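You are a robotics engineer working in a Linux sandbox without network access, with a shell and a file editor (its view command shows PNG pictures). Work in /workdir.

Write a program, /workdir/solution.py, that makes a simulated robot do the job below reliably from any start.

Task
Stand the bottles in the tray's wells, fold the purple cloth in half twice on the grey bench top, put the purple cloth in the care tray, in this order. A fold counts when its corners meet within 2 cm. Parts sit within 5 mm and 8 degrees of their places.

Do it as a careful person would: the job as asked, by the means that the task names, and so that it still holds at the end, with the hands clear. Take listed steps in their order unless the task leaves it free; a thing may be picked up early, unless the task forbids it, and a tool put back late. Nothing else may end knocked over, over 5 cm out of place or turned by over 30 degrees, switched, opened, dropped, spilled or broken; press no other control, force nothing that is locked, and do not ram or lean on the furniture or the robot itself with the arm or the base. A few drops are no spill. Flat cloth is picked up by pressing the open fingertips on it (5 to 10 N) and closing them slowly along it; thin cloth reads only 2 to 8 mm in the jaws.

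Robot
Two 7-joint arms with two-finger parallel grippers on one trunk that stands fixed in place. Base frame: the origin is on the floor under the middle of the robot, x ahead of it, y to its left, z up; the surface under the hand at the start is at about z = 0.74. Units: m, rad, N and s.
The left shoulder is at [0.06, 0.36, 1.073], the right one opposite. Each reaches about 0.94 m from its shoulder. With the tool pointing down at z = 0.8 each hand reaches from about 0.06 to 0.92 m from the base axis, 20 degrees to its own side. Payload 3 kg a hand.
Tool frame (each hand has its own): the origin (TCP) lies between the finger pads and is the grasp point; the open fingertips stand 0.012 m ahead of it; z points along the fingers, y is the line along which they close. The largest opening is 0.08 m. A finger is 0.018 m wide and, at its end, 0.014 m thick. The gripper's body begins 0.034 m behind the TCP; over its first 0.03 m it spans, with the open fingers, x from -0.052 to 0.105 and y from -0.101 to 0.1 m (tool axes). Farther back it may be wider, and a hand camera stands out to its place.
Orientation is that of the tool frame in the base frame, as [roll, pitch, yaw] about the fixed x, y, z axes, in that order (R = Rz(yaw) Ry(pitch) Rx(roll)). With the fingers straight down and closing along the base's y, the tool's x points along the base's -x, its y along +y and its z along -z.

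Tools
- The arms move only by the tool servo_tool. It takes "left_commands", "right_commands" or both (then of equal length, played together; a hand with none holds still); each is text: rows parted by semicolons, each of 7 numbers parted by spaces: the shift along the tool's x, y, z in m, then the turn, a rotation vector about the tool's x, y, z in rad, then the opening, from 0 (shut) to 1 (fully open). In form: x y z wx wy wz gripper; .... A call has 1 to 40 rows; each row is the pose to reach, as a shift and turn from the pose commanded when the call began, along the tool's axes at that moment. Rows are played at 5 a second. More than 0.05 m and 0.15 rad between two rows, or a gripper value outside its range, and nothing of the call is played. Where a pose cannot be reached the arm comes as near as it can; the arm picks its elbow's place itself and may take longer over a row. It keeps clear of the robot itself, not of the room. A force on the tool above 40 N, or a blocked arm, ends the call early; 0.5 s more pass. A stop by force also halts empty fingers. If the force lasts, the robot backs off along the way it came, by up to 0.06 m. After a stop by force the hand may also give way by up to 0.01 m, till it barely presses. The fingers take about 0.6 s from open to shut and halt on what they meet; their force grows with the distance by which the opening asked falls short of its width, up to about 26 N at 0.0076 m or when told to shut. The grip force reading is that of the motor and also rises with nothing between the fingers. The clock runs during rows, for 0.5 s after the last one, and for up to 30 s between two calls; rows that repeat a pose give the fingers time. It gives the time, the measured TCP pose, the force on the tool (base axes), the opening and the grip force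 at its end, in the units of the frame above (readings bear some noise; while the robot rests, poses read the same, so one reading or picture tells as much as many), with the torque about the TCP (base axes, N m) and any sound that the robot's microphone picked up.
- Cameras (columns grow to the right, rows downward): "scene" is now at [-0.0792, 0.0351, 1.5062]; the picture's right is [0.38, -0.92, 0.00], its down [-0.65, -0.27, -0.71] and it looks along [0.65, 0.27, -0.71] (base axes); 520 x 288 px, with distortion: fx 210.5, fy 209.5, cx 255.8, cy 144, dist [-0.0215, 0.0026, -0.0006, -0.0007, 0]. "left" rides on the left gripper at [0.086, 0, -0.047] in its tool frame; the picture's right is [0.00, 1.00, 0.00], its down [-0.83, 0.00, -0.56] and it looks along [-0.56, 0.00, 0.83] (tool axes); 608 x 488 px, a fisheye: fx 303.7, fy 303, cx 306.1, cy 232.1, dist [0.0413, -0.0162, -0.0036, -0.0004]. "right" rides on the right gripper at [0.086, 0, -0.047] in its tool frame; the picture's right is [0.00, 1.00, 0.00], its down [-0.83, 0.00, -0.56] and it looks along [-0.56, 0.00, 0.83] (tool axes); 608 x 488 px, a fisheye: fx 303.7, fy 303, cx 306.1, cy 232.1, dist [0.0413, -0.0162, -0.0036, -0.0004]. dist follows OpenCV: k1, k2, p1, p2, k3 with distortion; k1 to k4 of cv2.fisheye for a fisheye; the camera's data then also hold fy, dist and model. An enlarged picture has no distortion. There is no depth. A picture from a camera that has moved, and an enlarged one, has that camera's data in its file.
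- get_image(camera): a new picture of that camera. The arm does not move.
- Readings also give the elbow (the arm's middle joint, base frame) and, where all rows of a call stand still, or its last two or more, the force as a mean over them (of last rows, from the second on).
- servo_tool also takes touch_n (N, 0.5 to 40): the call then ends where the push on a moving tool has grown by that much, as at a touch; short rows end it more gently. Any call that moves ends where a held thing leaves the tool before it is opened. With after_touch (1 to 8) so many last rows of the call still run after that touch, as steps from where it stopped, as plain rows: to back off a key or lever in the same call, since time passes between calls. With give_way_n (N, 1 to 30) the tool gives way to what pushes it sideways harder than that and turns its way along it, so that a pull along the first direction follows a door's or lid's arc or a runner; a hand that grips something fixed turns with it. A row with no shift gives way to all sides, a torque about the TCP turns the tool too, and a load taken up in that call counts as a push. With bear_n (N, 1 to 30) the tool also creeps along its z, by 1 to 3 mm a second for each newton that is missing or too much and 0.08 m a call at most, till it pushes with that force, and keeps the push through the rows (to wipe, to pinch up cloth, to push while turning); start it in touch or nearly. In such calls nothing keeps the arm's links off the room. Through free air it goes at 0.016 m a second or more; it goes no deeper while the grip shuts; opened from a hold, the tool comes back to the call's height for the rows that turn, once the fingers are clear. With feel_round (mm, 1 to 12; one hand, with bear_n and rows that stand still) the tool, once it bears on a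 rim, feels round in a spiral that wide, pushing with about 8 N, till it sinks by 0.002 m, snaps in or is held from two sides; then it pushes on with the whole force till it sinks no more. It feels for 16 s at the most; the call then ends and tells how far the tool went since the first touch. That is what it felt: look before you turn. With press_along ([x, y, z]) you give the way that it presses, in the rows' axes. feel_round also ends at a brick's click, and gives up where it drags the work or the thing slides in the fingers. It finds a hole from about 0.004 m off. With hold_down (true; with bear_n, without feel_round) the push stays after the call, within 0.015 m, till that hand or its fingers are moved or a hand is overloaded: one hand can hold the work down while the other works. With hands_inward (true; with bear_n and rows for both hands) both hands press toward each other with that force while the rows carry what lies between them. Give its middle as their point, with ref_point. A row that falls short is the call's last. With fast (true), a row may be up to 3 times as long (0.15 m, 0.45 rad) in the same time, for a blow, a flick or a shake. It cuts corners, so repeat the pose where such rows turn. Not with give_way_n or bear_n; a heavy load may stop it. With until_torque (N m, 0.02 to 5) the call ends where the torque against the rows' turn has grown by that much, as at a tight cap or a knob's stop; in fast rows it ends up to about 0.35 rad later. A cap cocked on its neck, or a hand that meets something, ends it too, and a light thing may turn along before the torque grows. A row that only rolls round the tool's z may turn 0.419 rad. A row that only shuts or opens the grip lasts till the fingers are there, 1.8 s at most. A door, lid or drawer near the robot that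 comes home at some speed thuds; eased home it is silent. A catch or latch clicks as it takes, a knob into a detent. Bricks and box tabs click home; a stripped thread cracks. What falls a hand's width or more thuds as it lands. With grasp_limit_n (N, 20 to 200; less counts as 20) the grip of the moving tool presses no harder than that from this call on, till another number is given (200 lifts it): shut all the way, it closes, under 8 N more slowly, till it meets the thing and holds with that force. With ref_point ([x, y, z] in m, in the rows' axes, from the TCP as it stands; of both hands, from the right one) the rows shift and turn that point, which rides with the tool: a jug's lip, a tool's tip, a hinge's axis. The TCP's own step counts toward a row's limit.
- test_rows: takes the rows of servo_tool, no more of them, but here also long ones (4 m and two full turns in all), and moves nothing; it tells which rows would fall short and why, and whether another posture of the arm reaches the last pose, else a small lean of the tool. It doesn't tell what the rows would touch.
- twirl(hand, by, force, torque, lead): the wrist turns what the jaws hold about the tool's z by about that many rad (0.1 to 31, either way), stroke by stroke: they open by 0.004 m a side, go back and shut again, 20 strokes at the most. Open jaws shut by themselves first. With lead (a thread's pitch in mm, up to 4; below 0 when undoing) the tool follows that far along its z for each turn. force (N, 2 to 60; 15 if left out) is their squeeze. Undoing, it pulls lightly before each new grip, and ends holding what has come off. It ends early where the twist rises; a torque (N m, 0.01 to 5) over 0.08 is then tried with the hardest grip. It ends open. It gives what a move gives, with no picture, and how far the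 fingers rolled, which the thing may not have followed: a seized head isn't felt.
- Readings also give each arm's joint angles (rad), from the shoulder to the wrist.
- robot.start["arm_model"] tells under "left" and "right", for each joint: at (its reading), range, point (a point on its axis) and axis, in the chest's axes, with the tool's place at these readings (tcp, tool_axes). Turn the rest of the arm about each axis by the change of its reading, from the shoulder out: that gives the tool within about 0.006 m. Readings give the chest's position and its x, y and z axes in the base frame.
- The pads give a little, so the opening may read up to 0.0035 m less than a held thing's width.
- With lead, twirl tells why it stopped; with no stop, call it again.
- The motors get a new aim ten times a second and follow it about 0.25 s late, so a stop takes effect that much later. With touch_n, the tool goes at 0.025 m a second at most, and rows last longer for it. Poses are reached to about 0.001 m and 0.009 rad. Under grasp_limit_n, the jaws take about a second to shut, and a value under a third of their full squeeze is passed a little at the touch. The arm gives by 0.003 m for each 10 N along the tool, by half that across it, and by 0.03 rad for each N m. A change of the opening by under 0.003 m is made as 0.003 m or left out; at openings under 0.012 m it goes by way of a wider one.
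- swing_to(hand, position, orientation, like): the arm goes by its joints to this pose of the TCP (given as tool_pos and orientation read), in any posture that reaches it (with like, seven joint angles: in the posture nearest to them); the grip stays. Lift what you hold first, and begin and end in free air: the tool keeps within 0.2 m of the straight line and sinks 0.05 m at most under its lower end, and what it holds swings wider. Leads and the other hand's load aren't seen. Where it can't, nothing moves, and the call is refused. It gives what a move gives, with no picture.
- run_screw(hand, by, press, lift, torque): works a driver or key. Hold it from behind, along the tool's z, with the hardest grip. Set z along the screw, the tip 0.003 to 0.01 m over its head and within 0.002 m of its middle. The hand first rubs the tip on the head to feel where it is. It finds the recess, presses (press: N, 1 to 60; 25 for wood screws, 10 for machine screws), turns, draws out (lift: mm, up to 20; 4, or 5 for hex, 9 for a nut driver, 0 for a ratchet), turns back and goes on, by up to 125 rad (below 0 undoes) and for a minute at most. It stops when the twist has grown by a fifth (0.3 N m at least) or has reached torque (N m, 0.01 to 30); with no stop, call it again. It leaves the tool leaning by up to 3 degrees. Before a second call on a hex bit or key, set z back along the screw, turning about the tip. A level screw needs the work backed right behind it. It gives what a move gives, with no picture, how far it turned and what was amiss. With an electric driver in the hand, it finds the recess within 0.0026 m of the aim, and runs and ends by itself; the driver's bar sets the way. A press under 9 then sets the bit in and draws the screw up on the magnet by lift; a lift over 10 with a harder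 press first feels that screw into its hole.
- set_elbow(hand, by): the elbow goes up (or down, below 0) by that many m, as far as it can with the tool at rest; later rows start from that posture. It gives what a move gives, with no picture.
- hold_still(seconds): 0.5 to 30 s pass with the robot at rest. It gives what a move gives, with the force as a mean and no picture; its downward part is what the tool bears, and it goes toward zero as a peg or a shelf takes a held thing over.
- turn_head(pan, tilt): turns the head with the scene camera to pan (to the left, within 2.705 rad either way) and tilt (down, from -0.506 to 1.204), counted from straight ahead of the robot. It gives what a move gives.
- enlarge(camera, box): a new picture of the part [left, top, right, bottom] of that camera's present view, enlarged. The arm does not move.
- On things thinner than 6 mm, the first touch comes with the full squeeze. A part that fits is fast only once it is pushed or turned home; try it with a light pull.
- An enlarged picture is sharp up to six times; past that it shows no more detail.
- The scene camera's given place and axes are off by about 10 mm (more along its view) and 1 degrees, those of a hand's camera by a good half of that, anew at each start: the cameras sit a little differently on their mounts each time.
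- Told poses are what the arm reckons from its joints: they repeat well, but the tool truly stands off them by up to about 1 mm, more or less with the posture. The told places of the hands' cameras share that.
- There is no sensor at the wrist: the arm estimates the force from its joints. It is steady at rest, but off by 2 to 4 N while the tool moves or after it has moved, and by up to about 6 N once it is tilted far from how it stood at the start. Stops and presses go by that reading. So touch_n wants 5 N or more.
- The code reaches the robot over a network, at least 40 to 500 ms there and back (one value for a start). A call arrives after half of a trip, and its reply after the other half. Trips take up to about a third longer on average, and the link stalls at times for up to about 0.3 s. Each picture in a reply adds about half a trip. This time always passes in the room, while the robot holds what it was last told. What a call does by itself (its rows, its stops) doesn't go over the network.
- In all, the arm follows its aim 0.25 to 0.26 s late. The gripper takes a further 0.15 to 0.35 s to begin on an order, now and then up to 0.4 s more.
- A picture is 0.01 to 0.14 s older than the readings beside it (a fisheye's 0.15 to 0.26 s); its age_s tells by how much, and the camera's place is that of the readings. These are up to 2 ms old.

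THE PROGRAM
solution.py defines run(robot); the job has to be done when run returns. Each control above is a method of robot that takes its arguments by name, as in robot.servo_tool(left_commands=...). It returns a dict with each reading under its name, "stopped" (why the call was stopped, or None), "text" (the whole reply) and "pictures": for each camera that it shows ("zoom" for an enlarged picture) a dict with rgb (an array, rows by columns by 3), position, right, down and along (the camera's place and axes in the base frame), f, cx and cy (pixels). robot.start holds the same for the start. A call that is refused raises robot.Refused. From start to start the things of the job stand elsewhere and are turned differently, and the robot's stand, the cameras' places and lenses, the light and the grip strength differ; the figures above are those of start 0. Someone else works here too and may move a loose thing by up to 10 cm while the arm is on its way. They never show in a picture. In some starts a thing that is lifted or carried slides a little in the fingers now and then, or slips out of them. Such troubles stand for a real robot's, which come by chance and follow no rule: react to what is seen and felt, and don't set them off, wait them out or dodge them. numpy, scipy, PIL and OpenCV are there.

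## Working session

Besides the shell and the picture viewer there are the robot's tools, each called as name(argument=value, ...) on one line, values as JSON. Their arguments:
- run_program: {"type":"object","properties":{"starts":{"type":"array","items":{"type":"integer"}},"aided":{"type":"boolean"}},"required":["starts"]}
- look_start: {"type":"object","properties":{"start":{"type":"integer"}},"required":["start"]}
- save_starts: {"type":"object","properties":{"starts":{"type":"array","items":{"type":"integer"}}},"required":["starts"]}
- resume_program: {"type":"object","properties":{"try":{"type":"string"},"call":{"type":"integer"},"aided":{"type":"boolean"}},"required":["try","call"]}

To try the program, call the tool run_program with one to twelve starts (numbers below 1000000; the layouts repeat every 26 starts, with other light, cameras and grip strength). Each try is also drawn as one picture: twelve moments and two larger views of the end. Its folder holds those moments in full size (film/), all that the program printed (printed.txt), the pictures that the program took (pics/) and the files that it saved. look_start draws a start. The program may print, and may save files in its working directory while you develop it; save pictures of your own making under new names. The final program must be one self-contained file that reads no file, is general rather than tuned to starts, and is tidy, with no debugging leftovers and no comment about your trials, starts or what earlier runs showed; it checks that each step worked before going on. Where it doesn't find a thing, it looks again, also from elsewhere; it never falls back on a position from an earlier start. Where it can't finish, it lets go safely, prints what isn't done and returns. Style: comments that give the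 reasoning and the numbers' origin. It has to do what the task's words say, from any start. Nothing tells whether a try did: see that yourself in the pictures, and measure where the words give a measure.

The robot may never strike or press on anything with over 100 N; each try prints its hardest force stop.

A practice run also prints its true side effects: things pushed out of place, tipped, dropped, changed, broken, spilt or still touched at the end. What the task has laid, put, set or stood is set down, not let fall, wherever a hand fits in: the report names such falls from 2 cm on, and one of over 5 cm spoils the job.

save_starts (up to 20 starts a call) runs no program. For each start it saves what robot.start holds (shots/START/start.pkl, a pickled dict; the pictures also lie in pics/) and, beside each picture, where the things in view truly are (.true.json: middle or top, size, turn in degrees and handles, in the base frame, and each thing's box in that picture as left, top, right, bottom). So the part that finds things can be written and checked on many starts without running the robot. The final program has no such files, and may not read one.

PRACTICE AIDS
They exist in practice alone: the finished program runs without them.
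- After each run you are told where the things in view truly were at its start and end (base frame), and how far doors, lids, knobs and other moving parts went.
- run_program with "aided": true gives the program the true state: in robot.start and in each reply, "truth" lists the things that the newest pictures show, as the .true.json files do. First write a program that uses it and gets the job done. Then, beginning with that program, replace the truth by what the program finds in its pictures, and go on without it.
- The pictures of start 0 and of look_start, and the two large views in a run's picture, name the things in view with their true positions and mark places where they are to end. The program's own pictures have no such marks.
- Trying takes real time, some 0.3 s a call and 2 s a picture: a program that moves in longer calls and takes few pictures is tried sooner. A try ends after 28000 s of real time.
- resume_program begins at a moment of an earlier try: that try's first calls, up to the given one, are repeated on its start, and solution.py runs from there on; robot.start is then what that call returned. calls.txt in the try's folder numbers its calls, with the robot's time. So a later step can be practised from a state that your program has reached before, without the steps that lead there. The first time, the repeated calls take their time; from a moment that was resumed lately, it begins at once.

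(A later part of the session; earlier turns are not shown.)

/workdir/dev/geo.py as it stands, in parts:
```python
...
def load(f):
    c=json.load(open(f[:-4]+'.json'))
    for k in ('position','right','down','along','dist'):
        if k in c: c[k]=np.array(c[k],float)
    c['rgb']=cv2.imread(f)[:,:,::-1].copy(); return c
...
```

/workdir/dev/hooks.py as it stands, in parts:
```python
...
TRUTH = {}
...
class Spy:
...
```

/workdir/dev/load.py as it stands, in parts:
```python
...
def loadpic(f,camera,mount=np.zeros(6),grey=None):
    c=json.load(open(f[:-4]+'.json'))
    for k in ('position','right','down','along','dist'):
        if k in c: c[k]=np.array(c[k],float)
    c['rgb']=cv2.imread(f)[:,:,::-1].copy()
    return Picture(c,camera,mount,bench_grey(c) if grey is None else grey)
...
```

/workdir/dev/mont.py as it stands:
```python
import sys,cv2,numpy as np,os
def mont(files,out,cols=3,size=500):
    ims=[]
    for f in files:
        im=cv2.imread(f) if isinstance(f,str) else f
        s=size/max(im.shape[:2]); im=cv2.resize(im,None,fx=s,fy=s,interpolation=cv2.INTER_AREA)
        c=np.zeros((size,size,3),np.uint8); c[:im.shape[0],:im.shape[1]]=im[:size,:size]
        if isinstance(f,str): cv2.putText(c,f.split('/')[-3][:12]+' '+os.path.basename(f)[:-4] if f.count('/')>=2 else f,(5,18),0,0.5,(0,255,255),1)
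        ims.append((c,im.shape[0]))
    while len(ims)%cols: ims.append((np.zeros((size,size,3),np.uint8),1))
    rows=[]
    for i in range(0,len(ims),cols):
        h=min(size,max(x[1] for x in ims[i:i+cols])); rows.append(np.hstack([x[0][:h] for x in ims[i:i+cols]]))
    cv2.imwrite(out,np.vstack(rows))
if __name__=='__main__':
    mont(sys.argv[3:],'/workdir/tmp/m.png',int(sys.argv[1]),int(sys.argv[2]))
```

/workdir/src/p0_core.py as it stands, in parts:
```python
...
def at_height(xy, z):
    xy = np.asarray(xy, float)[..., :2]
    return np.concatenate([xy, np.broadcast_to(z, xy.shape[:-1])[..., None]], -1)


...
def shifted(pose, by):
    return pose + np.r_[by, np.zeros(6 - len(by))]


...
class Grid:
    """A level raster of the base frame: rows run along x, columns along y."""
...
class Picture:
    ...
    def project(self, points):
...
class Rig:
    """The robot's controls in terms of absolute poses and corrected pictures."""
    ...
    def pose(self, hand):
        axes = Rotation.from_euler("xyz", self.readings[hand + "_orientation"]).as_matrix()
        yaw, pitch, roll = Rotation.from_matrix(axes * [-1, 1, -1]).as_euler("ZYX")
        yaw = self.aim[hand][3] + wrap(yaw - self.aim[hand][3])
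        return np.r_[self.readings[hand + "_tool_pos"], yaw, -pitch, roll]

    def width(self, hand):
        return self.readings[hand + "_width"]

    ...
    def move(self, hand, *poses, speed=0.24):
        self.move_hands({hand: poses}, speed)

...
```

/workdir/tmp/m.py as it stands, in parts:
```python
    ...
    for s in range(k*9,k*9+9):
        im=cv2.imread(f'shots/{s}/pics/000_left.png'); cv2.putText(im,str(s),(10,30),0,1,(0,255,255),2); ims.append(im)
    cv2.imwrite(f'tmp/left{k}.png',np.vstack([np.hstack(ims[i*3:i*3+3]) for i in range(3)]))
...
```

```bash
cd /workdir && cat src/p2_bench.py src/p3_bottles.py dev/hooks.py dev/e4.py dev/mk.sh dev/load.py
```

```text
# ------------------------------------------------------------------------------ looking round

# At this height the fingertips pass over the tallest bottle with 5 cm to spare.
CRUISE_Z = 0.92

# Poses from which the two cameras see all of the workspace, each set from another side.
OVERVIEWS = ({"left": [0.38, 0.36, 1.12, -0.2, 0.05, 0], "right": [0.38, -0.16, 1.12, 0.2, 0.05, 0]},
             {"left": [0.62, 0.34, 1.12, -1.2, 0.00, 0], "right": [0.55, -0.22, 1.12, 1.0, 0.00, 0]},
             {"left": [0.55, 0.20, 1.15, 0.4, -0.3, 0], "right": [0.55, -0.30, 1.15, 0.0, -0.3, 0]})


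def within_reach(hand, pose):
    """The pose, drawn toward the shoulder as far as it takes."""
    inward = unit(SHOULDER[hand][:2] - pose[:2])
    for _ in range(40):
        if reach_left(hand, pose) > 0:
            break
        pose = shifted(pose, 0.01 * inward)
    return pose


def hand_clearance(pose, opening, points):
    """The gap between a hand and the nearest of some points.

    The hand is three boxes in the tool's axes: fingers, body with camera, and wrist.
    """
    spread = opening / 2 + 0.028
    boxes = np.array([[[-0.012, -spread, -0.034], [0.012, spread, FINGERTIP]],
                      [[-0.052, -0.101, -0.120], [0.105, 0.101, -0.034]],
                      [[-0.070, -0.070, -0.300], [0.070, 0.070, -0.120]]])
    local = ((points - pose[:3]) @ tool_axes(pose))[:, None]
    outside = np.maximum(boxes[:, 0] - local, local - boxes[:, 1])
    gaps = np.where(outside.max(-1) > 0, length(np.maximum(outside, 0)), outside.max(-1))
    return gaps.min(initial=1.0)


class Bench:
    """What was last seen on the bench, and the ways of looking at it anew."""

    def __init__(self, rig):
        self.rig = rig
        self.tray = None
        self.bottles = {}           # where each stands, be it on the bench or in its well
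        self.cloth = self.bare = None

    def overview(self, turn=0):
        poses = OVERVIEWS[turn % len(OVERVIEWS)]
        self.rig.move_hands({hand: [raised(self.rig.aim[hand], max(self.rig.aim[hand][2], 1.0)),
                                    np.array(poses[hand], float)] for hand in HANDS})
        pictures = [self.rig.look(hand) for hand in HANDS]
        self.cloth, self.bare = cloth_cells(pictures), bare_cells(pictures)
        return pictures

    def search(self, spot):
        """Look over the bench, from further sides if need be, till spot(pictures) finds a thing."""
        pictures = []
        for turn in range(len(OVERVIEWS)):
            pictures += self.overview(turn)
            found = spot(pictures)
            if found is not None:
                return found
        return None

    def over_tray(self):
        """Find the tray anywhere on the bench, and look straight down on it."""
        def spot(pictures):
            tray = spot_tray(pictures)
            if tray is None:
                return None
            view = pose_to_view(at_height(tray, TRAY_RIM_Z), 0.35, 0.0, -0.35)
            self.rig.move("left", within_reach("left", view))
            return spot_tray([self.rig.look("left")])

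        tray = self.search(spot)
        if tray is None:
            raise Setback("the tray is nowhere to be seen")
        return tray

    def calibrate(self):
        """Find the tray, and use it to learn how the hands' cameras sit on their mounts."""
        rig = self.rig
        tray = self.over_tray()
        pictures = [rig.look_closely("left", tray_box(tray))]
        # Turning the hand shows a camera's offset, shifting it sideways shows its twist.
        views = {"left": [(0.9, 0, 0), (0, 0.15, 0.15), (-1.5, -0.1, 0), (0, 0.1, -0.2)],
                 "right": [(0.2, 0.1, -0.3), (0.5, 0.2, -0.1), (1.9, 0.2, 0)]}
        for hand, other in (HANDS, HANDS[::-1]):
            rig.park(other)
            for yaw, lean, aside in views[hand]:
                pose = pose_to_view(at_height(tray, TRAY_RIM_Z) + [0, aside, 0], 0.35, yaw, lean)
                rig.move(hand, within_reach(hand, pose))
                pictures.append(rig.look_closely(hand, tray_box(tray)))
        tray, mounts, share = fit_mounts(tray, pictures)
        if share < 0.55:
            raise Setback("the tray did not look the same from all sides")
        self.tray = tray
        rig.mount.update(mounts)

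    def check_tray(self):
        """Refit the tray from where the left hand is. False if it isn't about where it was."""
        picture = self.rig.look_closely("left", tray_box(self.tray))
        tray, share = fit_tray(self.tray, picture)
        if share > 0.5:
            self.tray = tray
        return share > 0.5

    def find_tray(self):
        """Look for the tray all over, as it may have been moved."""
        tray = self.over_tray()
        tray[2] = self.tray[2] + wrap(tray[2] - self.tray[2], np.pi)
        self.tray = tray
        if not self.check_tray():
            raise Setback("the tray can't be made out")

    def obstacles(self, but=None, cloth=True):
        """Points on the tops of what stands about."""
        ring = heading(np.arange(8) * np.pi / 4)
        tray = Grid(-TRAY_HALF, TRAY_HALF + 0.001, 0.011).xy.reshape(-1, 2)
        points = [at_height(on_tray(self.tray, tray), TRAY_RIM_Z)]
        if cloth:
            # A heap of this cloth stands up to 7 cm high.
            points.append(at_height(WORKSPACE.xy[::2, ::2][self.cloth[::2, ::2]], BENCH_Z + 0.07))
        for bottle, xy in self.bottles.items():
            if bottle != but:
                points += [at_height(xy + bottle.CAP_RADIUS * ring, TRAY_FLOOR_Z + bottle.height)]
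                points += [at_height(xy + bottle.radius * ring, TRAY_FLOOR_Z + share * bottle.shoulder)
                           for share in (0.5, 0.75, 1.0)]
        return np.concatenate(points)


# ------------------------------------------------------------------------------ the bottle step

CAP_OPENING = 0.044         # 12 mm to spare on either side of a cap
STANDOFF = 0.07             # from this far back the camera sees a whole bottle


def backed_off(pose, by):
    return shifted(pose, -by * tool_axes(pose)[:, 2])


def best_yaw(hand, point, lean, obstacles):
    """The pose at a point with this lean that is in reach and clearest, or None."""
    ahead = bearing(point - SHOULDER[hand])
    choices = []
    for turn in SIDE[hand] * np.arange(-3.2, 1.5, 0.2):
        pose = pose_at(point, point[2], ahead + turn, lean)
        if min(reach_left(hand, p) for p in (pose, backed_off(pose, STANDOFF), raised(pose, 0.98))) > 0:
            gap = min(hand_clearance(p, CAP_OPENING, obstacles)
                      for p in (pose, backed_off(pose, STANDOFF / 2)))
            if gap > 0.002:
                choices.append((min(gap, 0.015) - 0.002 * abs(wrap(pose[3])), tuple(pose)))
    return np.array(max(choices)[1]) if choices else None


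def plan_carry(bench, hand, bottle, start, goal, floor):
    """Poses to take a bottle by its cap and to set it down, as upright as reach allows.

    A bottle is round, so the hand may turn on the way; only its lean has to stay.
    """
    obstacles = bench.obstacles(but=bottle)
    for lean in (0.0, 0.25, 0.45, -0.45, 0.65, -0.65, 0.85, -0.85, -1.05):
        take = best_yaw(hand, at_height(start, BENCH_Z + bottle.grip_height), lean, obstacles)
        if take is not None:
            put = best_yaw(hand, at_height(goal, floor + bottle.grip_height), lean, obstacles)
            if put is not None:
                return take, put
    return None


def relay_place(bench, bottle):
    """A clear spot that both hands reach, for bottles that are too far for the left hand."""
    room = ndimage.distance_transform_edt(bench.bare & ~bench.cloth) * WORKSPACE.cell
    room = np.minimum(room, 0.06)
    for other, xy in bench.bottles.items():
        if other != bottle:
            room = np.minimum(room, length(WORKSPACE.xy - xy) - 0.04)
    farthest = np.max([length(WORKSPACE.xy - SHOULDER[hand][:2]) for hand in HANDS], axis=0)
    score = room - np.maximum(farthest - 0.74, 0) - 0.02 * length(WORKSPACE.xy - bench.bottles[bottle])
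    return WORKSPACE.place(np.unravel_index(score.argmax(), score.shape))


def carrying_height(bench, bottle, start, goal):
    """The height for a bottle's foot on its way: low, so that it can't fall far."""
    obstacles = bench.obstacles(but=bottle)
    way = goal[:2] - start[:2]
    along = np.clip((obstacles[:, :2] - start[:2]) @ way / (way @ way + 1e-9), 0, 1)
    aside = length(obstacles[:, :2] - start[:2] - along[:, None] * way)
    return obstacles[aside < bottle.radius + 0.025, 2].max(initial=BENCH_Z + 0.01) + 0.015


def bottle_box(bottle, xy):
    return cube(at_height(xy, BENCH_Z + bottle.height / 2), [0.035, 0.035, bottle.height / 2 + 0.01])


def holds_cap(rig, hand):
    return abs(rig.width(hand) - 2 * Bottle.CAP_RADIUS + 0.0015) < 0.004


def take_bottle(rig, hand, bottle, pose):
    """Come close, look again in case the bottle was moved meanwhile, and grip its cap."""
    rig.opening[hand] = CAP_OPENING
    rig.travel(hand, backed_off(pose, STANDOFF), CRUISE_Z)
    for _ in range(3):
        picture = rig.look_closely(hand, bottle_box(bottle, pose[:2]))
        xy, share = fit_bottle(picture, bottle, pose[:2])
        if share < 0.5:
            raise Setback(f"the {bottle.name} is not where it was seen")
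        miss, pose = length(xy - pose[:2]), np.r_[xy, pose[2:]]
        if miss < 0.004:
            break
        rig.move(hand, backed_off(pose, STANDOFF))
    rig.move(hand, pose, speed=0.15)
    rig.settle(hand, pose)
    rig.grip({hand: 0.0})
    if not holds_cap(rig, hand):
        raise Setback(f"the fingers missed the cap of the {bottle.name}")


def let_go_of_bottle(rig, hand):
    rig.grip({hand: CAP_OPENING})
    rig.move(hand, backed_off(rig.aim[hand], STANDOFF), speed=0.15)


def held_bottle(rig, hand, bottle):
    """The held bottle's foot and axis, by a close look."""
    pose = rig.pose(hand)
    foot = pose[:3] - bottle.grip_height * UP
    picture = rig.look_closely(hand, cube(foot + 0.04 * UP, [0.03, 0.03, 0.04]))
    seen_foot, axis, share = fit_held_bottle(picture, bottle, foot, UP)
    return (seen_foot, axis) if share > 0.4 else (foot, UP)


def carry_bottle(bench, hand, bottle, put, least=0.0):
    rig = bench.rig
    z = max(carrying_height(bench, bottle, rig.aim[hand], put), least) + bottle.grip_height
    rig.move(hand, raised(rig.aim[hand], z), raised(put, z), speed=0.2)
    if not holds_cap(rig, hand):
        raise Setback(f"the {bottle.name} slipped out of the fingers")


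def set_on_bench(bench, hand, bottle, put):
    rig = bench.rig
    carry_bottle(bench, hand, bottle, put)
    rig.move(hand, shifted(put, [0, 0, 0.012]))
    rig.touch_down(hand, put[2] - 0.003)
    let_go_of_bottle(rig, hand)
    bench.bottles[bottle] = put[:2]


def set_in_well(bench, bottle, put):
    """Line the held bottle up with its well by sight, and lower it till it stands."""
    rig = bench.rig
    carry_bottle(bench, "left", bottle, put, least=TRAY_RIM_Z + 0.05)
    hover = rig.aim["left"][2]
    for _ in range(4):
        if not bench.check_tray():
            raise Setback("the tray is not where it was seen")
        foot, axis = held_bottle(rig, "left", bottle)
        well = on_tray(bench.tray, bottle.well)
        over = shifted(rig.pose("left"), at_height(well, TRAY_RIM_Z + 0.005) - foot)
        rig.move("left", raised(over, hover), over, speed=0.15)
        rig.settle("left", over)
        rig.touch_down("left", over[2] - 0.034)
        # The well is 25 mm deep; a bottle on its rim has come down by 5 only.
        if over[2] - rig.pose("left")[2] > 0.024:
            let_go_of_bottle(rig, "left")
            bench.bottles[bottle] = well
            return
        rig.move("left", raised(over, hover), speed=0.15)
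    raise Setback(f"the {bottle.name} would not go into its well")


def stand_bottle(bench, bottle):
    """One stage of a bottle's way: into its well, or to where the left hand can get it."""
    rig = bench.rig

    def spot(pictures):
        found = {kind: spot_bottle(pictures, kind) for kind in BOTTLES}
        bench.bottles.update({kind: xy for kind, xy in found.items() if xy is not None})
        return found[bottle]

    start = bench.search(spot)
    if start is None:
        raise Setback(f"the {bottle.name} is nowhere to be seen")
    plan = plan_carry(bench, "left", bottle, start, on_tray(bench.tray, bottle.well), TRAY_FLOOR_Z)
    if plan is not None and abs(plan[0][4]) < 0.3:
        rig.park("right")
        take_bottle(rig, "left", bottle, plan[0])
        set_in_well(bench, bottle, plan[1])
        return True
    relay = relay_place(bench, bottle)
    plans = {hand: plan_carry(bench, hand, bottle, start, relay, BENCH_Z) for hand in HANDS}
    able = [hand for hand in HANDS if plans[hand] is not None]
    if not able:
        raise Setback(f"no hand can get at the {bottle.name}")
    hand = min(able, key=lambda hand: abs(plans[hand][0][4]))
    rig.park(*(other for other in HANDS if other != hand))
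    take_bottle(rig, hand, bottle, plans[hand][0])
    set_on_bench(bench, hand, bottle, plans[hand][1])
    return False



# ---- development hooks
import functools, pickle, time
np.set_printoptions(suppress=True, linewidth=200, precision=4)
TRUTH = {}
def log(*a):
    with open('log.txt', 'a') as f: print(*a, file=f)
class Spy:
    def __init__(s, r):
        s.r = r; s.start = r.start; s.Refused = r.Refused; s.n = 0; s.see(r.start)
    def see(s, o):
        for t in o.get('truth') or []: TRUTH[t['name']] = t
    def __getattr__(s, name):
        def call(**kw):
            o = getattr(s.r, name)(**kw); s.n += 1; s.see(o)
            if name == 'servo_tool':
                for h in HANDS:
                    if h + '_commands' in kw:
                        log(f"  #{s.n} t={o['clock']:.1f} {h[0]} p={o[h+'_tool_pos']} F={o[h+'_force']} w={o[h+'_width']}", {k: v for k, v in kw.items() if 'commands' not in k} or '', (o['stopped'] or '')[:90], [f'{k}: {v}' for k, v in o.items() if 'sound' in k or 'heard' in k] or '')
            elif name in ('get_image', 'enlarge'): log(f"  #{s.n} {name} {kw['camera']}")
            return o
        return call
def _short(v):
    if isinstance(v, Bottle): return v.name[:3]
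    if isinstance(v, np.ndarray): return str(v) if v.size < 14 else f'array{v.shape}'
    if isinstance(v, (tuple, list)): return '(' + ', '.join(_short(x) for x in v[:6]) + ')'
    if isinstance(v, dict): return '{' + ', '.join(f'{_short(k)}: {_short(x)}' for k, x in v.items()) + '}'
    if isinstance(v, (float, np.floating)): return '%.4f' % v
    if isinstance(v, (str, int, bool, type(None), np.bool_)): return str(v)
    return type(v).__name__
def watch(*names):
    for n in names:
        if n not in globals(): continue
        def mk(f, n=n):
            @functools.wraps(f)
            def g(*a, **k):
                o = f(*a, **k); log(n, _short([x for x in a if not isinstance(x, (Picture, Rig, Bench, list))]), '->', _short(o)); return o
            return g
        globals()[n] = mk(globals()[n])
watch('spot_tray', 'fit_tray', 'fit_mounts', 'fit_bottle', 'fit_held_bottle', 'plan_carry', 'relay_place')
def run(robot):
    rig=Rig(Spy(robot)); bench=Bench(rig)
    bench.calibrate()
    for b in BOTTLES:
        for k in range(5):
            try:
                if stand_bottle(bench,b): break
            except Setback as e:
                print(b.name,e); log('SETBACK',e)
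                rig.grip({h:CAP_OPENING for h in HANDS})
    pics=bench.overview()
    cv2.imwrite('bare.png',np.stack([bench.cloth,bench.bare,bench.bare],-1).astype(np.uint8)*255)
    print('state',{h:np.round(rig.mount[h],4).tolist() for h in HANDS},np.round(bench.tray,4).tolist(),rig.robot.n)
    pickle.dump((rig.mount,bench.tray,rig.grey),open('state.pkl','wb'))
#!/bin/bash
cd /workdir; cat src/p[0-8]*.py dev/hooks.py "${@/#/dev/}" > solution.py; python3 -c "import ast;ast.parse(open('solution.py').read())"; date
import glob,json,pickle,time,sys,os
src=''.join(open(f).read() for f in sorted(glob.glob('/workdir/src/p[0-8]*.py')))
exec(src)
np.set_printoptions(suppress=True,linewidth=200,precision=4)
def loadpic(f,camera,mount=np.zeros(6),grey=None):
    c=json.load(open(f[:-4]+'.json'))
    for k in ('position','right','down','along','dist'):
        if k in c: c[k]=np.array(c[k],float)
    c['rgb']=cv2.imread(f)[:,:,::-1].copy()
    return Picture(c,camera,mount,bench_grey(c) if grey is None else grey)
def draw(pic,edges,im=None):
    im=pic.data['rgb'][...,::-1].copy() if im is None else im
    for e in edges:
        for u in pic.project(e.points): cv2.circle(im,(int(round(u[0]*8)),int(round(u[1]*8))),8,(0,255,0),-1,cv2.LINE_AA,3)
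    return im
from mont import mont
```

```bash
cd /workdir && ls runs/ && for s in 0 3 11; do echo == $s; grep -n -B6 -A2 "left the tool" runs/008_start$s/log.txt | cut -c1-220 | head -50; done
```

```text
003_start1
004_start4
005_start10
005_start15
005_start4
006_start12
006_start17
006_start5
006_start9
007_start17
007_start2
007_start4
008_start0
008_start1
008_start11
008_start17
008_start21
008_start3
== 0
87-fit_bottle (oil, [ 0.6925 -0.0366]) -> ([ 0.6927 -0.0358], 0.7841)
88-  #70 t=126.0 l p=[0.6922, -0.0356, 0.819] F=[-0.6, 0.1, -0.9] w=0.0443   
89-  #71 t=127.2 l p=[0.6927, -0.0365, 0.8196] F=[-0.3, 0.6, -1.2] w=0.0443   
90-  #72 t=128.4 l p=[0.6923, -0.0355, 0.8183] F=[0.0, 1.0, -1.1] w=0.0443   
91-  #73 t=129.5 l p=[0.6935, -0.0353, 0.8195] F=[-0.1, -0.5, -1.2] w=0.0443   
92-  #74 t=131.1 l p=[0.6934, -0.0352, 0.8194] F=[-0.1, -0.5, -1.1] w=0.0192   
93:  #75 t=133.0 l p=[0.6891, -0.0228, 0.9498] F=[-0.1, 0.5, -0.7] w=0.0  stopped in row 6 (left hand): the held thing left the tool; the commanded pose is now the  ['heard: thud']
94:SETBACK stopped in row 6 (left hand): the held thing left the tool; the commanded pose is now the measured one
95-  #76 t=134.8 l p=[0.6893, -0.0228, 0.9496] F=[0.3, -0.2, -0.3] w=0.0442   
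96-  #76 t=134.8 r p=[0.4204, -0.4503, 1.0998] F=[0.8, -0.8, -0.2] w=0.044   
== 3
86-fit_bottle (oil, [ 0.704 -0.004]) -> ([ 0.7048 -0.0043], 0.7727)
87-  #69 t=116.3 l p=[0.7042, -0.0045, 0.8187] F=[-1.3, 0.8, 1.4] w=0.0444   
88-  #70 t=117.3 l p=[0.7053, -0.004, 0.8191] F=[-1.2, 0.1, 0.7] w=0.0444   
89-  #71 t=118.3 l p=[0.7042, -0.0044, 0.8191] F=[-1.3, -0.4, 0.5] w=0.0444   
90-  #72 t=119.2 l p=[0.705, -0.0044, 0.8192] F=[-1.1, -0.6, 0.1] w=0.0444   
91-  #73 t=120.6 l p=[0.7049, -0.0043, 0.8191] F=[-1.1, -0.4, 0.0] w=0.019   
92:  #74 t=123.2 l p=[0.6891, 0.0886, 0.9498] F=[-0.3, 0.6, 0.0] w=0.0  stopped in row 9 (left hand): the held thing left the tool; the commanded pose is now the  ['heard: thud']
93:SETBACK stopped in row 9 (left hand): the held thing left the tool; the commanded pose is now the measured one
94-  #75 t=124.7 l p=[0.6889, 0.0884, 0.9497] F=[-0.4, 0.3, 0.5] w=0.0439   
95-  #75 t=124.7 r p=[0.4196, -0.4505, 1.0997] F=[2.1, -1.0, 0.9] w=0.044   
== 11
40-  #30 t=53.3 r p=[0.7959, -0.141, 0.9127] F=[0.8, 0.3, -0.3] w=0.0441   
41-  #31 enlarge right
42-fit_bottle (pol, [ 0.796 -0.14 ]) -> ([ 0.7941 -0.1391], 0.7727)
43-  #32 t=55.0 r p=[0.7945, -0.1401, 0.843] F=[0.9, -0.1, -0.2] w=0.0441   
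44-  #33 t=56.0 r p=[0.7942, -0.1388, 0.843] F=[1.0, -0.3, -0.1] w=0.0441   
45-  #34 t=57.8 r p=[0.7935, -0.1392, 0.8425] F=[1.0, -0.5, 0.0] w=0.0194   
46:  #35 t=59.7 r p=[0.6717, -0.0565, 0.8682] F=[0.6, 0.7, -0.7] w=0.0  stopped in row 7 (right hand): the held thing left the tool; the commanded pose is now the 
47:SETBACK stopped in row 7 (right hand): the held thing left the tool; the commanded pose is now the measured one
48-  #36 t=61.5 l p=[0.4199, 0.4499, 1.0997] F=[-0.4, 1.5, 0.5] w=0.0441   
49-  #36 t=61.5 r p=[0.6719, -0.0567, 0.8683] F=[0.8, 0.4, -0.7] w=0.0441   
--
112-fit_bottle (oil, [ 0.696 -0.316]) -> ([ 0.6973 -0.3143], 0.7386)
113-  #83 t=132.9 r p=[0.6986, -0.3149, 0.8211] F=[1.7, 0.3, -0.2] w=0.0441   
114-  #84 t=133.9 r p=[0.6978, -0.3137, 0.8188] F=[2.2, 0.1, 0.0] w=0.0441   
115-  #85 t=134.8 r p=[0.6968, -0.3148, 0.8189] F=[1.9, 1.4, 0.1] w=0.0441   
116-  #86 t=135.8 r p=[0.6974, -0.3134, 0.8187] F=[1.4, 1.3, 0.3] w=0.0441   
117-  #87 t=137.2 r p=[0.6974, -0.3135, 0.8187] F=[1.6, 1.1, 0.2] w=0.0194   
118:  #88 t=138.5 r p=[0.6431, -0.2301, 0.846] F=[1.7, -0.9, -1.1] w=0.0  stopped in row 5 (right hand): the held thing left the tool; the commanded pose is now the 
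119:SETBACK stopped in row 5 (right hand): the held thing left the tool; the commanded pose is now the measured one
120-  #89 t=140.4 l p=[0.4189, 0.4506, 1.0992] F=[1.4, 0.1, -1.0] w=0.0445   
121-  #89 t=140.4 r p=[0.6432, -0.2301, 0.8455] F=[0.6, -1.6, -1.0] w=0.0445   
--
133-fit_bottle (oil, [ 0.672 -0.284]) -> ([ 0.6787 -0.2841], 0.7614)
134-  #96 t=150.8 r p=[0.6784, -0.2842, 0.889] F=[1.0, 0.0, -0.6] w=0.0445   
135-  #97 enlarge right
136-fit_bottle (oil, [ 0.6787 -0.2841]) -> ([ 0.6794 -0.2844], 0.7727)
137-  #98 t=152.5 r p=[0.6797, -0.2841, 0.8185] F=[1.4, 0.7, 0.4] w=0.0445   
138-  #99 t=153.9 r p=[0.6796, -0.2842, 0.8186] F=[1.4, 0.6, 0.4] w=0.0194   
139:  #100 t=155.2 r p=[0.6381, -0.2238, 0.8436] F=[2.1, -0.6, -1.8] w=0.0  stopped in row 4 (right hand): the held thing left the tool; the commanded pose is now the 
140:SETBACK stopped in row 4 (right hand): the held thing left the tool; the commanded pose is now the measured one
141-  #101 t=156.6 l p=[0.4188, 0.4512, 1.0991] F=[-0.7, 0.6, -1.4] w=0.0445   
142-  #101 t=156.6 r p=[0.6383, -0.2237, 0.8439] F=[1.2, -0.3, -1.4] w=0.0441   
```

```bash
cd /workdir && sed -n 70,78p runs/008_start0/calls.txt | cut -c1-200; grep -n "fit_held_bottle\|fit_tray" runs/008_start*/log.txt | cut -c1-200 | head -60
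cat > dev/e5.py <<'E'
def run(robot):
    rig=Rig(Spy(robot))
    def tell(tag):
        o=rig.robot.get_image(camera='left')
        t=TRUTH['oil bottle']; p=rig.pose('left')
        print(tag,'t=%.1f'%rig.readings['clock'],p[:3],'w',rig.width('left'),rig.readings['left_gripper_force'],{k:(np.round(np.array(v)-p[:3],4) if k in('middle','top') else v) for k,v in t.items() if k not in('name','box','size')})
    tell('start')
    try:
        for k in range(4):
            rig.move('left',shifted(rig.aim['left'],[0,0,0.006])); tell('up')
        for k in range(6):
            rig.move('left',shifted(rig.aim['left'],[-0.03*(-1)**k,0,0])); tell('side')
    except Setback as e:
        print(e); tell('slip')
E
dev/mk.sh e5.py
```

```text
70 126.0 s servo_tool
71 127.2 s servo_tool
72 128.4 s servo_tool
73 129.5 s servo_tool
74 131.1 s servo_tool
75 133.0 s servo_tool
76 134.8 s servo_tool
77 138.9 s servo_tool
78 139.1 s get_image
runs/008_start0/log.txt:40:fit_tray ([0.6703 0.4561 1.659 ]) -> ([0.6707 0.4559 1.6585], 0.8131)
runs/008_start0/log.txt:42:fit_held_bottle (pol, [0.5661 0.3791 0.8579], [0. 0. 1.]) -> ([0.5659 0.3784 0.8604], [-0.0088  0.0013  1.    ], 0.9615)
runs/008_start0/log.txt:66:fit_tray ([0.6707 0.4559 1.6585]) -> ([0.6701 0.4558 1.659 ], 0.6417)
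runs/008_start0/log.txt:68:fit_held_bottle (cle, [0.5603 0.4508 0.8696], [0. 0. 1.]) -> ([0.5594 0.4502 0.8727], [-0.0082  0.0065  0.9999], 0.9615)
runs/008_start1/log.txt:43:fit_tray ([0.6897 0.4088 1.6899]) -> ([0.6898 0.4091 1.691 ], 0.7905)
runs/008_start1/log.txt:45:fit_held_bottle (pol, [0.5882 0.3283 0.846 ], [0. 0. 1.]) -> ([0.5875 0.3291 0.8488], [-0.0072  0.0034  1.    ], 0.9038)
runs/008_start1/log.txt:70:fit_tray ([0.6898 0.4091 1.691 ]) -> ([0.6897 0.409  1.6904], 0.6087)
runs/008_start1/log.txt:72:fit_held_bottle (cle, [0.5795 0.4003 0.8703], [0. 0. 1.]) -> ([0.5791 0.4005 0.8731], [-0.0237  0.0296  0.9993], 0.8846)
runs/008_start1/log.txt:92:fit_tray ([0.6897 0.409  1.6904]) -> ([0.6899 0.4086 1.6906], 0.6139)
runs/008_start1/log.txt:94:fit_held_bottle (oil, [0.5716 0.4671 0.8698], [0. 0. 1.]) -> ([0.571  0.4675 0.8726], [-0.0262  0.0213  0.9994], 1.0000)
runs/008_start11/log.txt:69:fit_tray ([0.5964 0.3749 2.2072]) -> ([0.5961 0.3756 2.2055], 0.5714)
runs/008_start11/log.txt:71:fit_held_bottle (pol, [0.5487 0.2542 0.8253], [0. 0. 1.]) -> ([0.549  0.2549 0.8289], [-0.0094  0.0028  1.    ], 0.9231)
runs/008_start11/log.txt:93:fit_tray ([0.5961 0.3756 2.2055]) -> ([0.5961 0.3749 2.2054], 0.6389)
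runs/008_start11/log.txt:95:fit_held_bottle (cle, [0.5041 0.3146 0.8376], [0. 0. 1.]) -> ([0.504  0.3148 0.8416], [-0.0217  0.0121  0.9997], 0.9231)
runs/008_start11/log.txt:184:fit_tray ([0.5961 0.3749 2.2054]) -> ([0.5963 0.3746 2.2043], 0.6300)
runs/008_start11/log.txt:186:fit_held_bottle (oil, [0.4654 0.3676 0.8593], [0. 0. 1.]) -> ([0.4634 0.3689 0.8644], [-0.0336  0.0065  0.9994], 0.9804)
runs/008_start17/log.txt:144:fit_tray ([0.7274 0.6114 3.3173]) -> ([0.7275 0.6115 3.3182], 0.6508)
runs/008_start17/log.txt:146:fit_held_bottle (cle, [0.7435 0.5011 0.8264], [0. 0. 1.]) -> ([0.743  0.5004 0.828 ], [-0.03    0.0002  0.9996], 0.9615)
runs/008_start17/log.txt:167:fit_tray ([0.7275 0.6115 3.3182]) -> ([0.7285 0.6127 3.3146], 0.5000)
runs/008_start17/log.txt:200:fit_tray ([0.7275 0.6115 3.3182]) -> ([0.7269 0.6123 3.3134], 0.6452)
runs/008_start17/log.txt:202:fit_held_bottle (oil, [0.6757 0.4896 0.8198], [0. 0. 1.]) -> ([0.6743 0.4886 0.8241], [-0.0125  0.0128  0.9998], 0.8298)
runs/008_start21/log.txt:64:fit_tray ([0.6768 0.4363 3.9568]) -> ([0.6772 0.4359 3.9568], 0.7500)
runs/008_start21/log.txt:66:fit_held_bottle (pol, [0.8034 0.4094 0.8246], [0. 0. 1.]) -> ([0.8038 0.4095 0.827 ], [-0.0201  0.0058  0.9998], 0.8846)
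runs/008_start21/log.txt:90:fit_tray ([0.6772 0.4359 3.9568]) -> ([0.6773 0.4354 3.958 ], 0.4712)
runs/008_start21/log.txt:196:fit_tray ([0.6772 0.4359 3.9568]) -> ([0.6768 0.4354 3.9566], 0.4151)
runs/008_start3/log.txt:43:fit_tray ([0.7459 0.3132 1.5197]) -> ([0.7459 0.3131 1.5202], 0.7755)
runs/008_start3/log.txt:45:fit_held_bottle (pol, [0.6331 0.2512 0.8246], [0. 0. 1.]) -> ([0.632  0.2505 0.8281], [-0.0131 -0.003   0.9999], 0.9615)
runs/008_start3/log.txt:67:fit_tray ([0.7459 0.3131 1.5202]) -> ([0.7455 0.3129 1.5203], 0.6957)
runs/008_start3/log.txt:69:fit_held_bottle (cle, [0.6357 0.3234 0.8702], [0. 0. 1.]) -> ([0.6354 0.3237 0.8725], [-0.0181  0.0025  0.9998], 0.9423)
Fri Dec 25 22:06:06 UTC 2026
```

resume_program(try="runs/008_start0", call=74, aided=true)

```text
start 0: the program ran to its end; ended at 147 s after 21 calls; force stops 0; side effects: gc oil is still touched; picture: runs/009_start0/film.png
truly, at the start (base frame, m): care tray middle [0.67, 0.457, 0.755], turned 95.0 degrees; polish bottle middle [0.634, -0.049, 0.795], turned 98.0 degrees; cleaner bottle middle [0.615, 0.041, 0.789], turned 89.0 degrees; oil bottle middle [0.692, -0.035, 0.783], turned 64.0 degrees; purple cloth middle [0.588, 0.246, 0.758], its own corners [[0.495, 0.262, 0.741], [0.497, 0.189, 0.747], [0.644, 0.268, 0.743], [0.565, 0.347, 0.771]], 23% lying open; tray top [0.698, 0.46, 0.745], turned 95.0 degrees; red plug middle [0.481, -0.125, 0.746], turned -90.0 degrees; red lead middle [0.581, -0.145, 0.743]; red plug middle [0.481, -0.165, 0.746], turned -90.0 degrees; yellow plug middle [0.481, -0.21, 0.746], turned -90.0 degrees; yellow lead middle [0.58, -0.23, 0.743]; yellow plug middle [0.481, -0.25, 0.746], turned -90.0 degrees; orange plug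 middle [0.48, -0.36, 0.746], turned -180.0 degrees
truly, at the end (base frame, m): care tray middle [0.67, 0.457, 0.755], turned 95.0 degrees; polish bottle middle [0.566, 0.379, 0.8], turned 101.0 degrees; cleaner bottle middle [0.56, 0.451, 0.794], turned 49.0 degrees; oil bottle middle [0.691, -0.035, 0.807], turned 64.0 degrees; purple cloth middle [0.588, 0.246, 0.758], its own corners [[0.495, 0.262, 0.741], [0.497, 0.189, 0.747], [0.644, 0.268, 0.743], [0.565, 0.347, 0.771]], 23% lying open; grey bench top top [0.699, -0.367, 0.74], turned -90.0 degrees; tray top [0.698, 0.46, 0.745], turned 95.0 degrees; red lead middle [0.581, -0.145, 0.743]; yellow lead middle [0.58, -0.23, 0.743]; red plug middle [0.481, -0.125, 0.746], turned -90.0 degrees; red plug middle [0.481, -0.165, 0.746], turned -90.0 degrees; yellow plug middle [0.481, -0.21, 0.746], turned -90.0 degrees; yellow plug middle [0.481, -0.25, 0.746], turned -90.0 degrees; orange lead middle [0.46, -0.46, 0.743]; orange plug middle [0.44, -0.36, 0.746], turned -180.0 degrees; orange plug middle [0.48, -0.36, 0.746], turned -180.0 degrees
start t=131.1 [ 0.6937 -0.0352  0.8194] w 0.0192 25.5 {'centre': [0.692, -0.035, 0.783], 'yaw': 64.0, 'tilt': 0, 'foot_top_z': [0.74, 0.826]}
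up t=132.6 [ 0.6933 -0.0351  0.8251] w 0.0192 26.4 {'centre': [0.692, -0.035, 0.789], 'yaw': 64.0, 'tilt': 0, 'foot_top_z': [0.746, 0.832]}
up t=134.1 [ 0.6931 -0.035   0.8318] w 0.0192 25.5 {'centre': [0.691, -0.035, 0.795], 'yaw': 64.0, 'tilt': 0, 'foot_top_z': [0.752, 0.838]}
up t=135.6 [ 0.6934 -0.0352  0.8372] w 0.0192 25.5 {'centre': [0.692, -0.035, 0.801], 'yaw': 64.0, 'tilt': 0, 'foot_top_z': [0.758, 0.844]}
up t=137.2 [ 0.6932 -0.0353  0.8433] w 0.0192 26.5 {'centre': [0.691, -0.035, 0.807], 'yaw': 64.0, 'tilt': 0, 'foot_top_z': [0.764, 0.85]}
side t=138.7 [ 0.6627 -0.0356  0.8437] w 0.0192 26.1 {'centre': [0.661, -0.035, 0.807], 'yaw': 64.0, 'tilt': 0, 'foot_top_z': [0.764, 0.85]}
side t=140.2 [ 0.6931 -0.0354  0.8427] w 0.019 25.5 {'centre': [0.691, -0.034, 0.806], 'yaw': 64.0, 'tilt': 0, 'foot_top_z': [0.763, 0.85]}
side t=141.7 [ 0.6631 -0.0354  0.8436] w 0.019 25.7 {'centre': [0.661, -0.034, 0.807], 'yaw': 64.0, 'tilt': 0, 'foot_top_z': [0.764, 0.85]}
side t=143.2 [ 0.6932 -0.0353  0.8428] w 0.019 25.5 {'centre': [0.691, -0.034, 0.807], 'yaw': 64.0, 'tilt': 0, 'foot_top_z': [0.763, 0.85]}
side t=144.7 [ 0.6632 -0.0359  0.843 ] w 0.019 26.3 {'centre': [0.661, -0.035, 0.808], 'yaw': 64.0, 'tilt': 0, 'foot_top_z': [0.765, 0.851]}
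side t=146.2 [ 0.693  -0.0354  0.8425] w 0.019 26.0 {'centre': [0.691, -0.035, 0.807], 'yaw': 64.0, 'tilt': 0, 'foot_top_z': [0.763, 0.85]}
```

```bash
cd /workdir && cat > dev/e5.py <<'E'
def run(robot):
    rig=Rig(Spy(robot))
    def tell(tag):
        o=rig.robot.get_image(camera='left')
        t=TRUTH['oil bottle']; p=rig.pose('left')
        print(tag,'t=%.1f'%rig.readings['clock'],p[:3],'w',rig.width('left'),np.array(t['centre'])-p[:3],t['tilt'])
    tell('start')
    try:
        for k in range(4):
            rig.move('left',shifted(rig.aim['left'],[0,0,0.03]),speed=0.06); tell('up')
        for k in range(6):
            rig.move('left',shifted(rig.aim['left'],[0,-0.06*(-1)**k,0]),speed=0.06+0.04*k); tell('side')
    except Setback as e:
        print(e); tell('slip')
E
dev/mk.sh e5.py
```

```text
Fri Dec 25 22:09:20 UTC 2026
```

resume_program(try="runs/008_start0", call=74, aided=true)

```text
start 0: the program ran to its end; ended at 153 s after 21 calls; force stops 0; side effects: gc oil is still touched; picture: runs/010_start0/film.png
truly, at the start (base frame, m): care tray middle [0.67, 0.457, 0.755], turned 95.0 degrees; polish bottle middle [0.634, -0.049, 0.795], turned 98.0 degrees; cleaner bottle middle [0.615, 0.041, 0.789], turned 89.0 degrees; oil bottle middle [0.692, -0.035, 0.783], turned 64.0 degrees; purple cloth middle [0.588, 0.246, 0.758], its own corners [[0.495, 0.262, 0.741], [0.497, 0.189, 0.747], [0.644, 0.268, 0.743], [0.565, 0.347, 0.771]], 23% lying open; tray top [0.698, 0.46, 0.745], turned 95.0 degrees; red plug middle [0.481, -0.125, 0.746], turned -90.0 degrees; red lead middle [0.581, -0.145, 0.743]; red plug middle [0.481, -0.165, 0.746], turned -90.0 degrees; yellow plug middle [0.481, -0.21, 0.746], turned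 -90.0 degrees; yellow lead middle [0.58, -0.23, 0.743]; yellow plug middle [0.481, -0.25, 0.746], turned -90.0 degrees; orange plug middle [0.48, -0.36, 0.746], turned -180.0 degrees
truly, at the end (base frame, m): care tray middle [0.67, 0.457, 0.755], turned 95.0 degrees; polish bottle middle [0.566, 0.379, 0.8], turned 101.0 degrees; cleaner bottle middle [0.56, 0.451, 0.794], turned 49.0 degrees; oil bottle middle [0.692, -0.035, 0.904], turned 64.0 degrees; purple cloth middle [0.588, 0.246, 0.758], its own corners [[0.495, 0.262, 0.741], [0.497, 0.189, 0.747], [0.644, 0.268, 0.743], [0.565, 0.347, 0.771]], 23% lying open; tray top [0.698, 0.46, 0.745], turned 95.0 degrees; red lead middle [0.581, -0.145, 0.743]; yellow lead middle [0.58, -0.23, 0.743]; red plug middle [0.481, -0.125, 0.746], turned -90.0 degrees; red plug middle [0.481, -0.165, 0.746], turned -90.0 degrees; yellow plug middle [0.481, -0.21, 0.746], turned -90.0 degrees; orange lead middle [0.46, -0.46, 0.743]; yellow plug middle [0.481, -0.25, 0.746], turned -90.0 degrees; orange plug middle [0.44, -0.36, 0.746], turned -180.0 degrees; orange plug middle [0.48, -0.36, 0.746], turned -180.0 degrees; modular synthesizer middle [0.62, -0.435, 0.772], turned -90.0 degrees
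start t=131.1 [ 0.6937 -0.0352  0.8194] w 0.0192 [-0.0017  0.0002 -0.0364] 0
up t=133.2 [ 0.6933 -0.0356  0.8495] w 0.0192 [-0.0023  0.0006 -0.0365] 0
up t=135.4 [ 0.6936 -0.0359  0.8791] w 0.0192 [-0.0016  0.0009 -0.0361] 0
up t=137.5 [ 0.6933 -0.0353  0.9094] w 0.0192 [-0.0013  0.0003 -0.0364] 0
up t=139.5 [ 0.6932 -0.0352  0.9393] w 0.0192 [-0.0012  0.0002 -0.0363] 0
side t=142.3 [ 0.6928 -0.0955  0.9396] w 0.0192 [-0.0018  0.0005 -0.0366] 0
side t=144.5 [ 0.6935 -0.0351  0.939 ] w 0.0192 [-0.0015  0.0001 -0.036 ] 0
side t=146.4 [ 0.6933 -0.0952  0.9391] w 0.0192 [-0.0013  0.0002 -0.0361] 0
side t=148.3 [ 0.6936 -0.035   0.9394] w 0.0192 [-0.0016  0.     -0.0364] 0
side t=151.0 [ 0.6933 -0.0952  0.9403] w 0.0192 [-0.0013  0.0002 -0.0363] 0
side t=152.8 [ 0.6936 -0.0361  0.9399] w 0.0192 [-0.0016  0.0021 -0.0369] 0
```

```bash
cd /workdir && ls shots/0 shots/0/pics; python3 - <<'E'
import json
t=json.load(open('shots/0/pics/000_left.true.json'))
print([x for x in (t if isinstance(t,list) else t['things']) if 'cloth' in x['name']])
E
cat dev/mont.py
```

```text
shots/0:
pics
start.pkl

shots/0/pics:
000_left.json
000_left.png
000_left.true.json
000_right.json
000_right.png
000_right.true.json
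000_scene.json
000_scene.png
000_scene.true.json
[{'name': 'purple cloth', 'centre': [0.588, 0.246, 0.758], 'corners': [[0.497, 0.189, 0.747], [0.673, 0.194, 0.756], [0.626, 0.333, 0.742], [0.565, 0.347, 0.771]], 'top_z': 0.8, 'own_corners': [[0.495, 0.262, 0.741], [0.497, 0.189, 0.747], [0.644, 0.268, 0.743], [0.565, 0.347, 0.771]], 'lies_open': 0.23, 'box': [207, 150, 324, 264]}]
import sys,cv2,numpy as np,os
def mont(files,out,cols=3,size=500):
    ims=[]
    for f in files:
        im=cv2.imread(f) if isinstance(f,str) else f
        s=size/max(im.shape[:2]); im=cv2.resize(im,None,fx=s,fy=s,interpolation=cv2.INTER_AREA)
        c=np.zeros((size,size,3),np.uint8); c[:im.shape[0],:im.shape[1]]=im[:size,:size]
        if isinstance(f,str): cv2.putText(c,f.split('/')[-3][:12]+' '+os.path.basename(f)[:-4] if f.count('/')>=2 else f,(5,18),0,0.5,(0,255,255),1)
        ims.append((c,im.shape[0]))
    while len(ims)%cols: ims.append((np.zeros((size,size,3),np.uint8),1))
    rows=[]
    for i in range(0,len(ims),cols):
        h=min(size,max(x[1] for x in ims[i:i+cols])); rows.append(np.hstack([x[0][:h] for x in ims[i:i+cols]]))
    cv2.imwrite(out,np.vstack(rows))
if __name__=='__main__':
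    mont(sys.argv[3:],'/workdir/tmp/m.png',int(sys.argv[1]),int(sys.argv[2]))
```

```bash
cd /workdir && cat > dev/t3.py <<'E'
import sys; sys.path.insert(0,'dev')
from load import *
ims=[]
for s in range(26):
    t=[x for x in json.load(open(f'shots/{s}/pics/000_left.true.json')) if 'cloth' in x['name']]
    if not t: print(s,'none'); continue
    t=t[0]; c=np.array(t['centre']); oc=np.array(t['own_corners'])
    p=loadpic(f'shots/{s}/pics/000_left.png','left')
    g=Grid(c[:2]-0.14,c[:2]+0.14,0.001)
    px=p.project(at_height(g.xy,0.75)).astype(np.float32)
    im=cv2.remap(p.data['rgb'][...,::-1],px[...,0],px[...,1],cv2.INTER_CUBIC)
    im=np.clip(im.astype(float)*1.3,0,255).astype(np.uint8)
    for i,q in enumerate(oc):
        u=(q[:2]-g.low)/g.cell
        cv2.circle(im,(int(u[1]),int(u[0])),4,(0,255,0) if q[2]<0.75 else (0,200,255),1); cv2.putText(im,str(i),(int(u[1])+5,int(u[0])),0,0.4,(0,255,0),1)
    im=im.copy(); cv2.putText(im,str(s),(5,15),0,0.5,(0,0,255),1)
    ims.append(im[:280,:280])
mont(ims,'tmp/m.png',7,280)
E
python3 dev/t3.py
```

```text
Traceback (most recent call last):
  File "/workdir/dev/t3.py", line 5, in <module>
    t=[x for x in json.load(open(f'shots/{s}/pics/000_left.true.json')) if 'cloth' in x['name']]
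                                                                                      ~^^^^^^^^
TypeError: string indices must be integers, not 'str'
```

View /workdir/tmp/m.png

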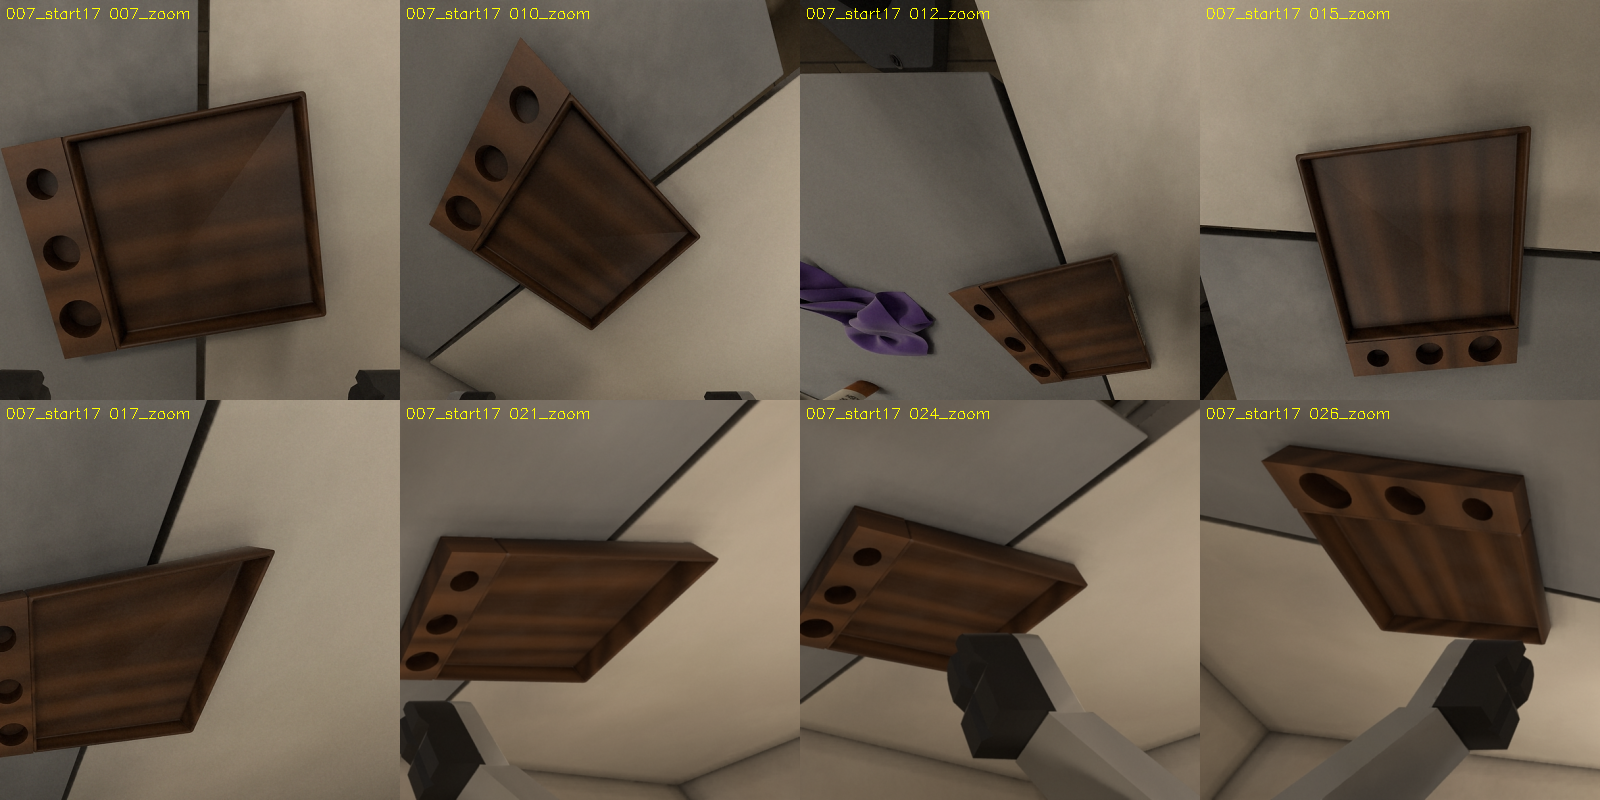

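```bash
cd /workdir && sed -i "s/json.load(open(f'shots\/{s}\/pics\/000_left.true.json'))/json.load(open(f'shots\/{s}\/pics\/000_left.true.json'))['things']/" dev/t3.py && python3 dev/t3.py
```

```text
(no output)
```

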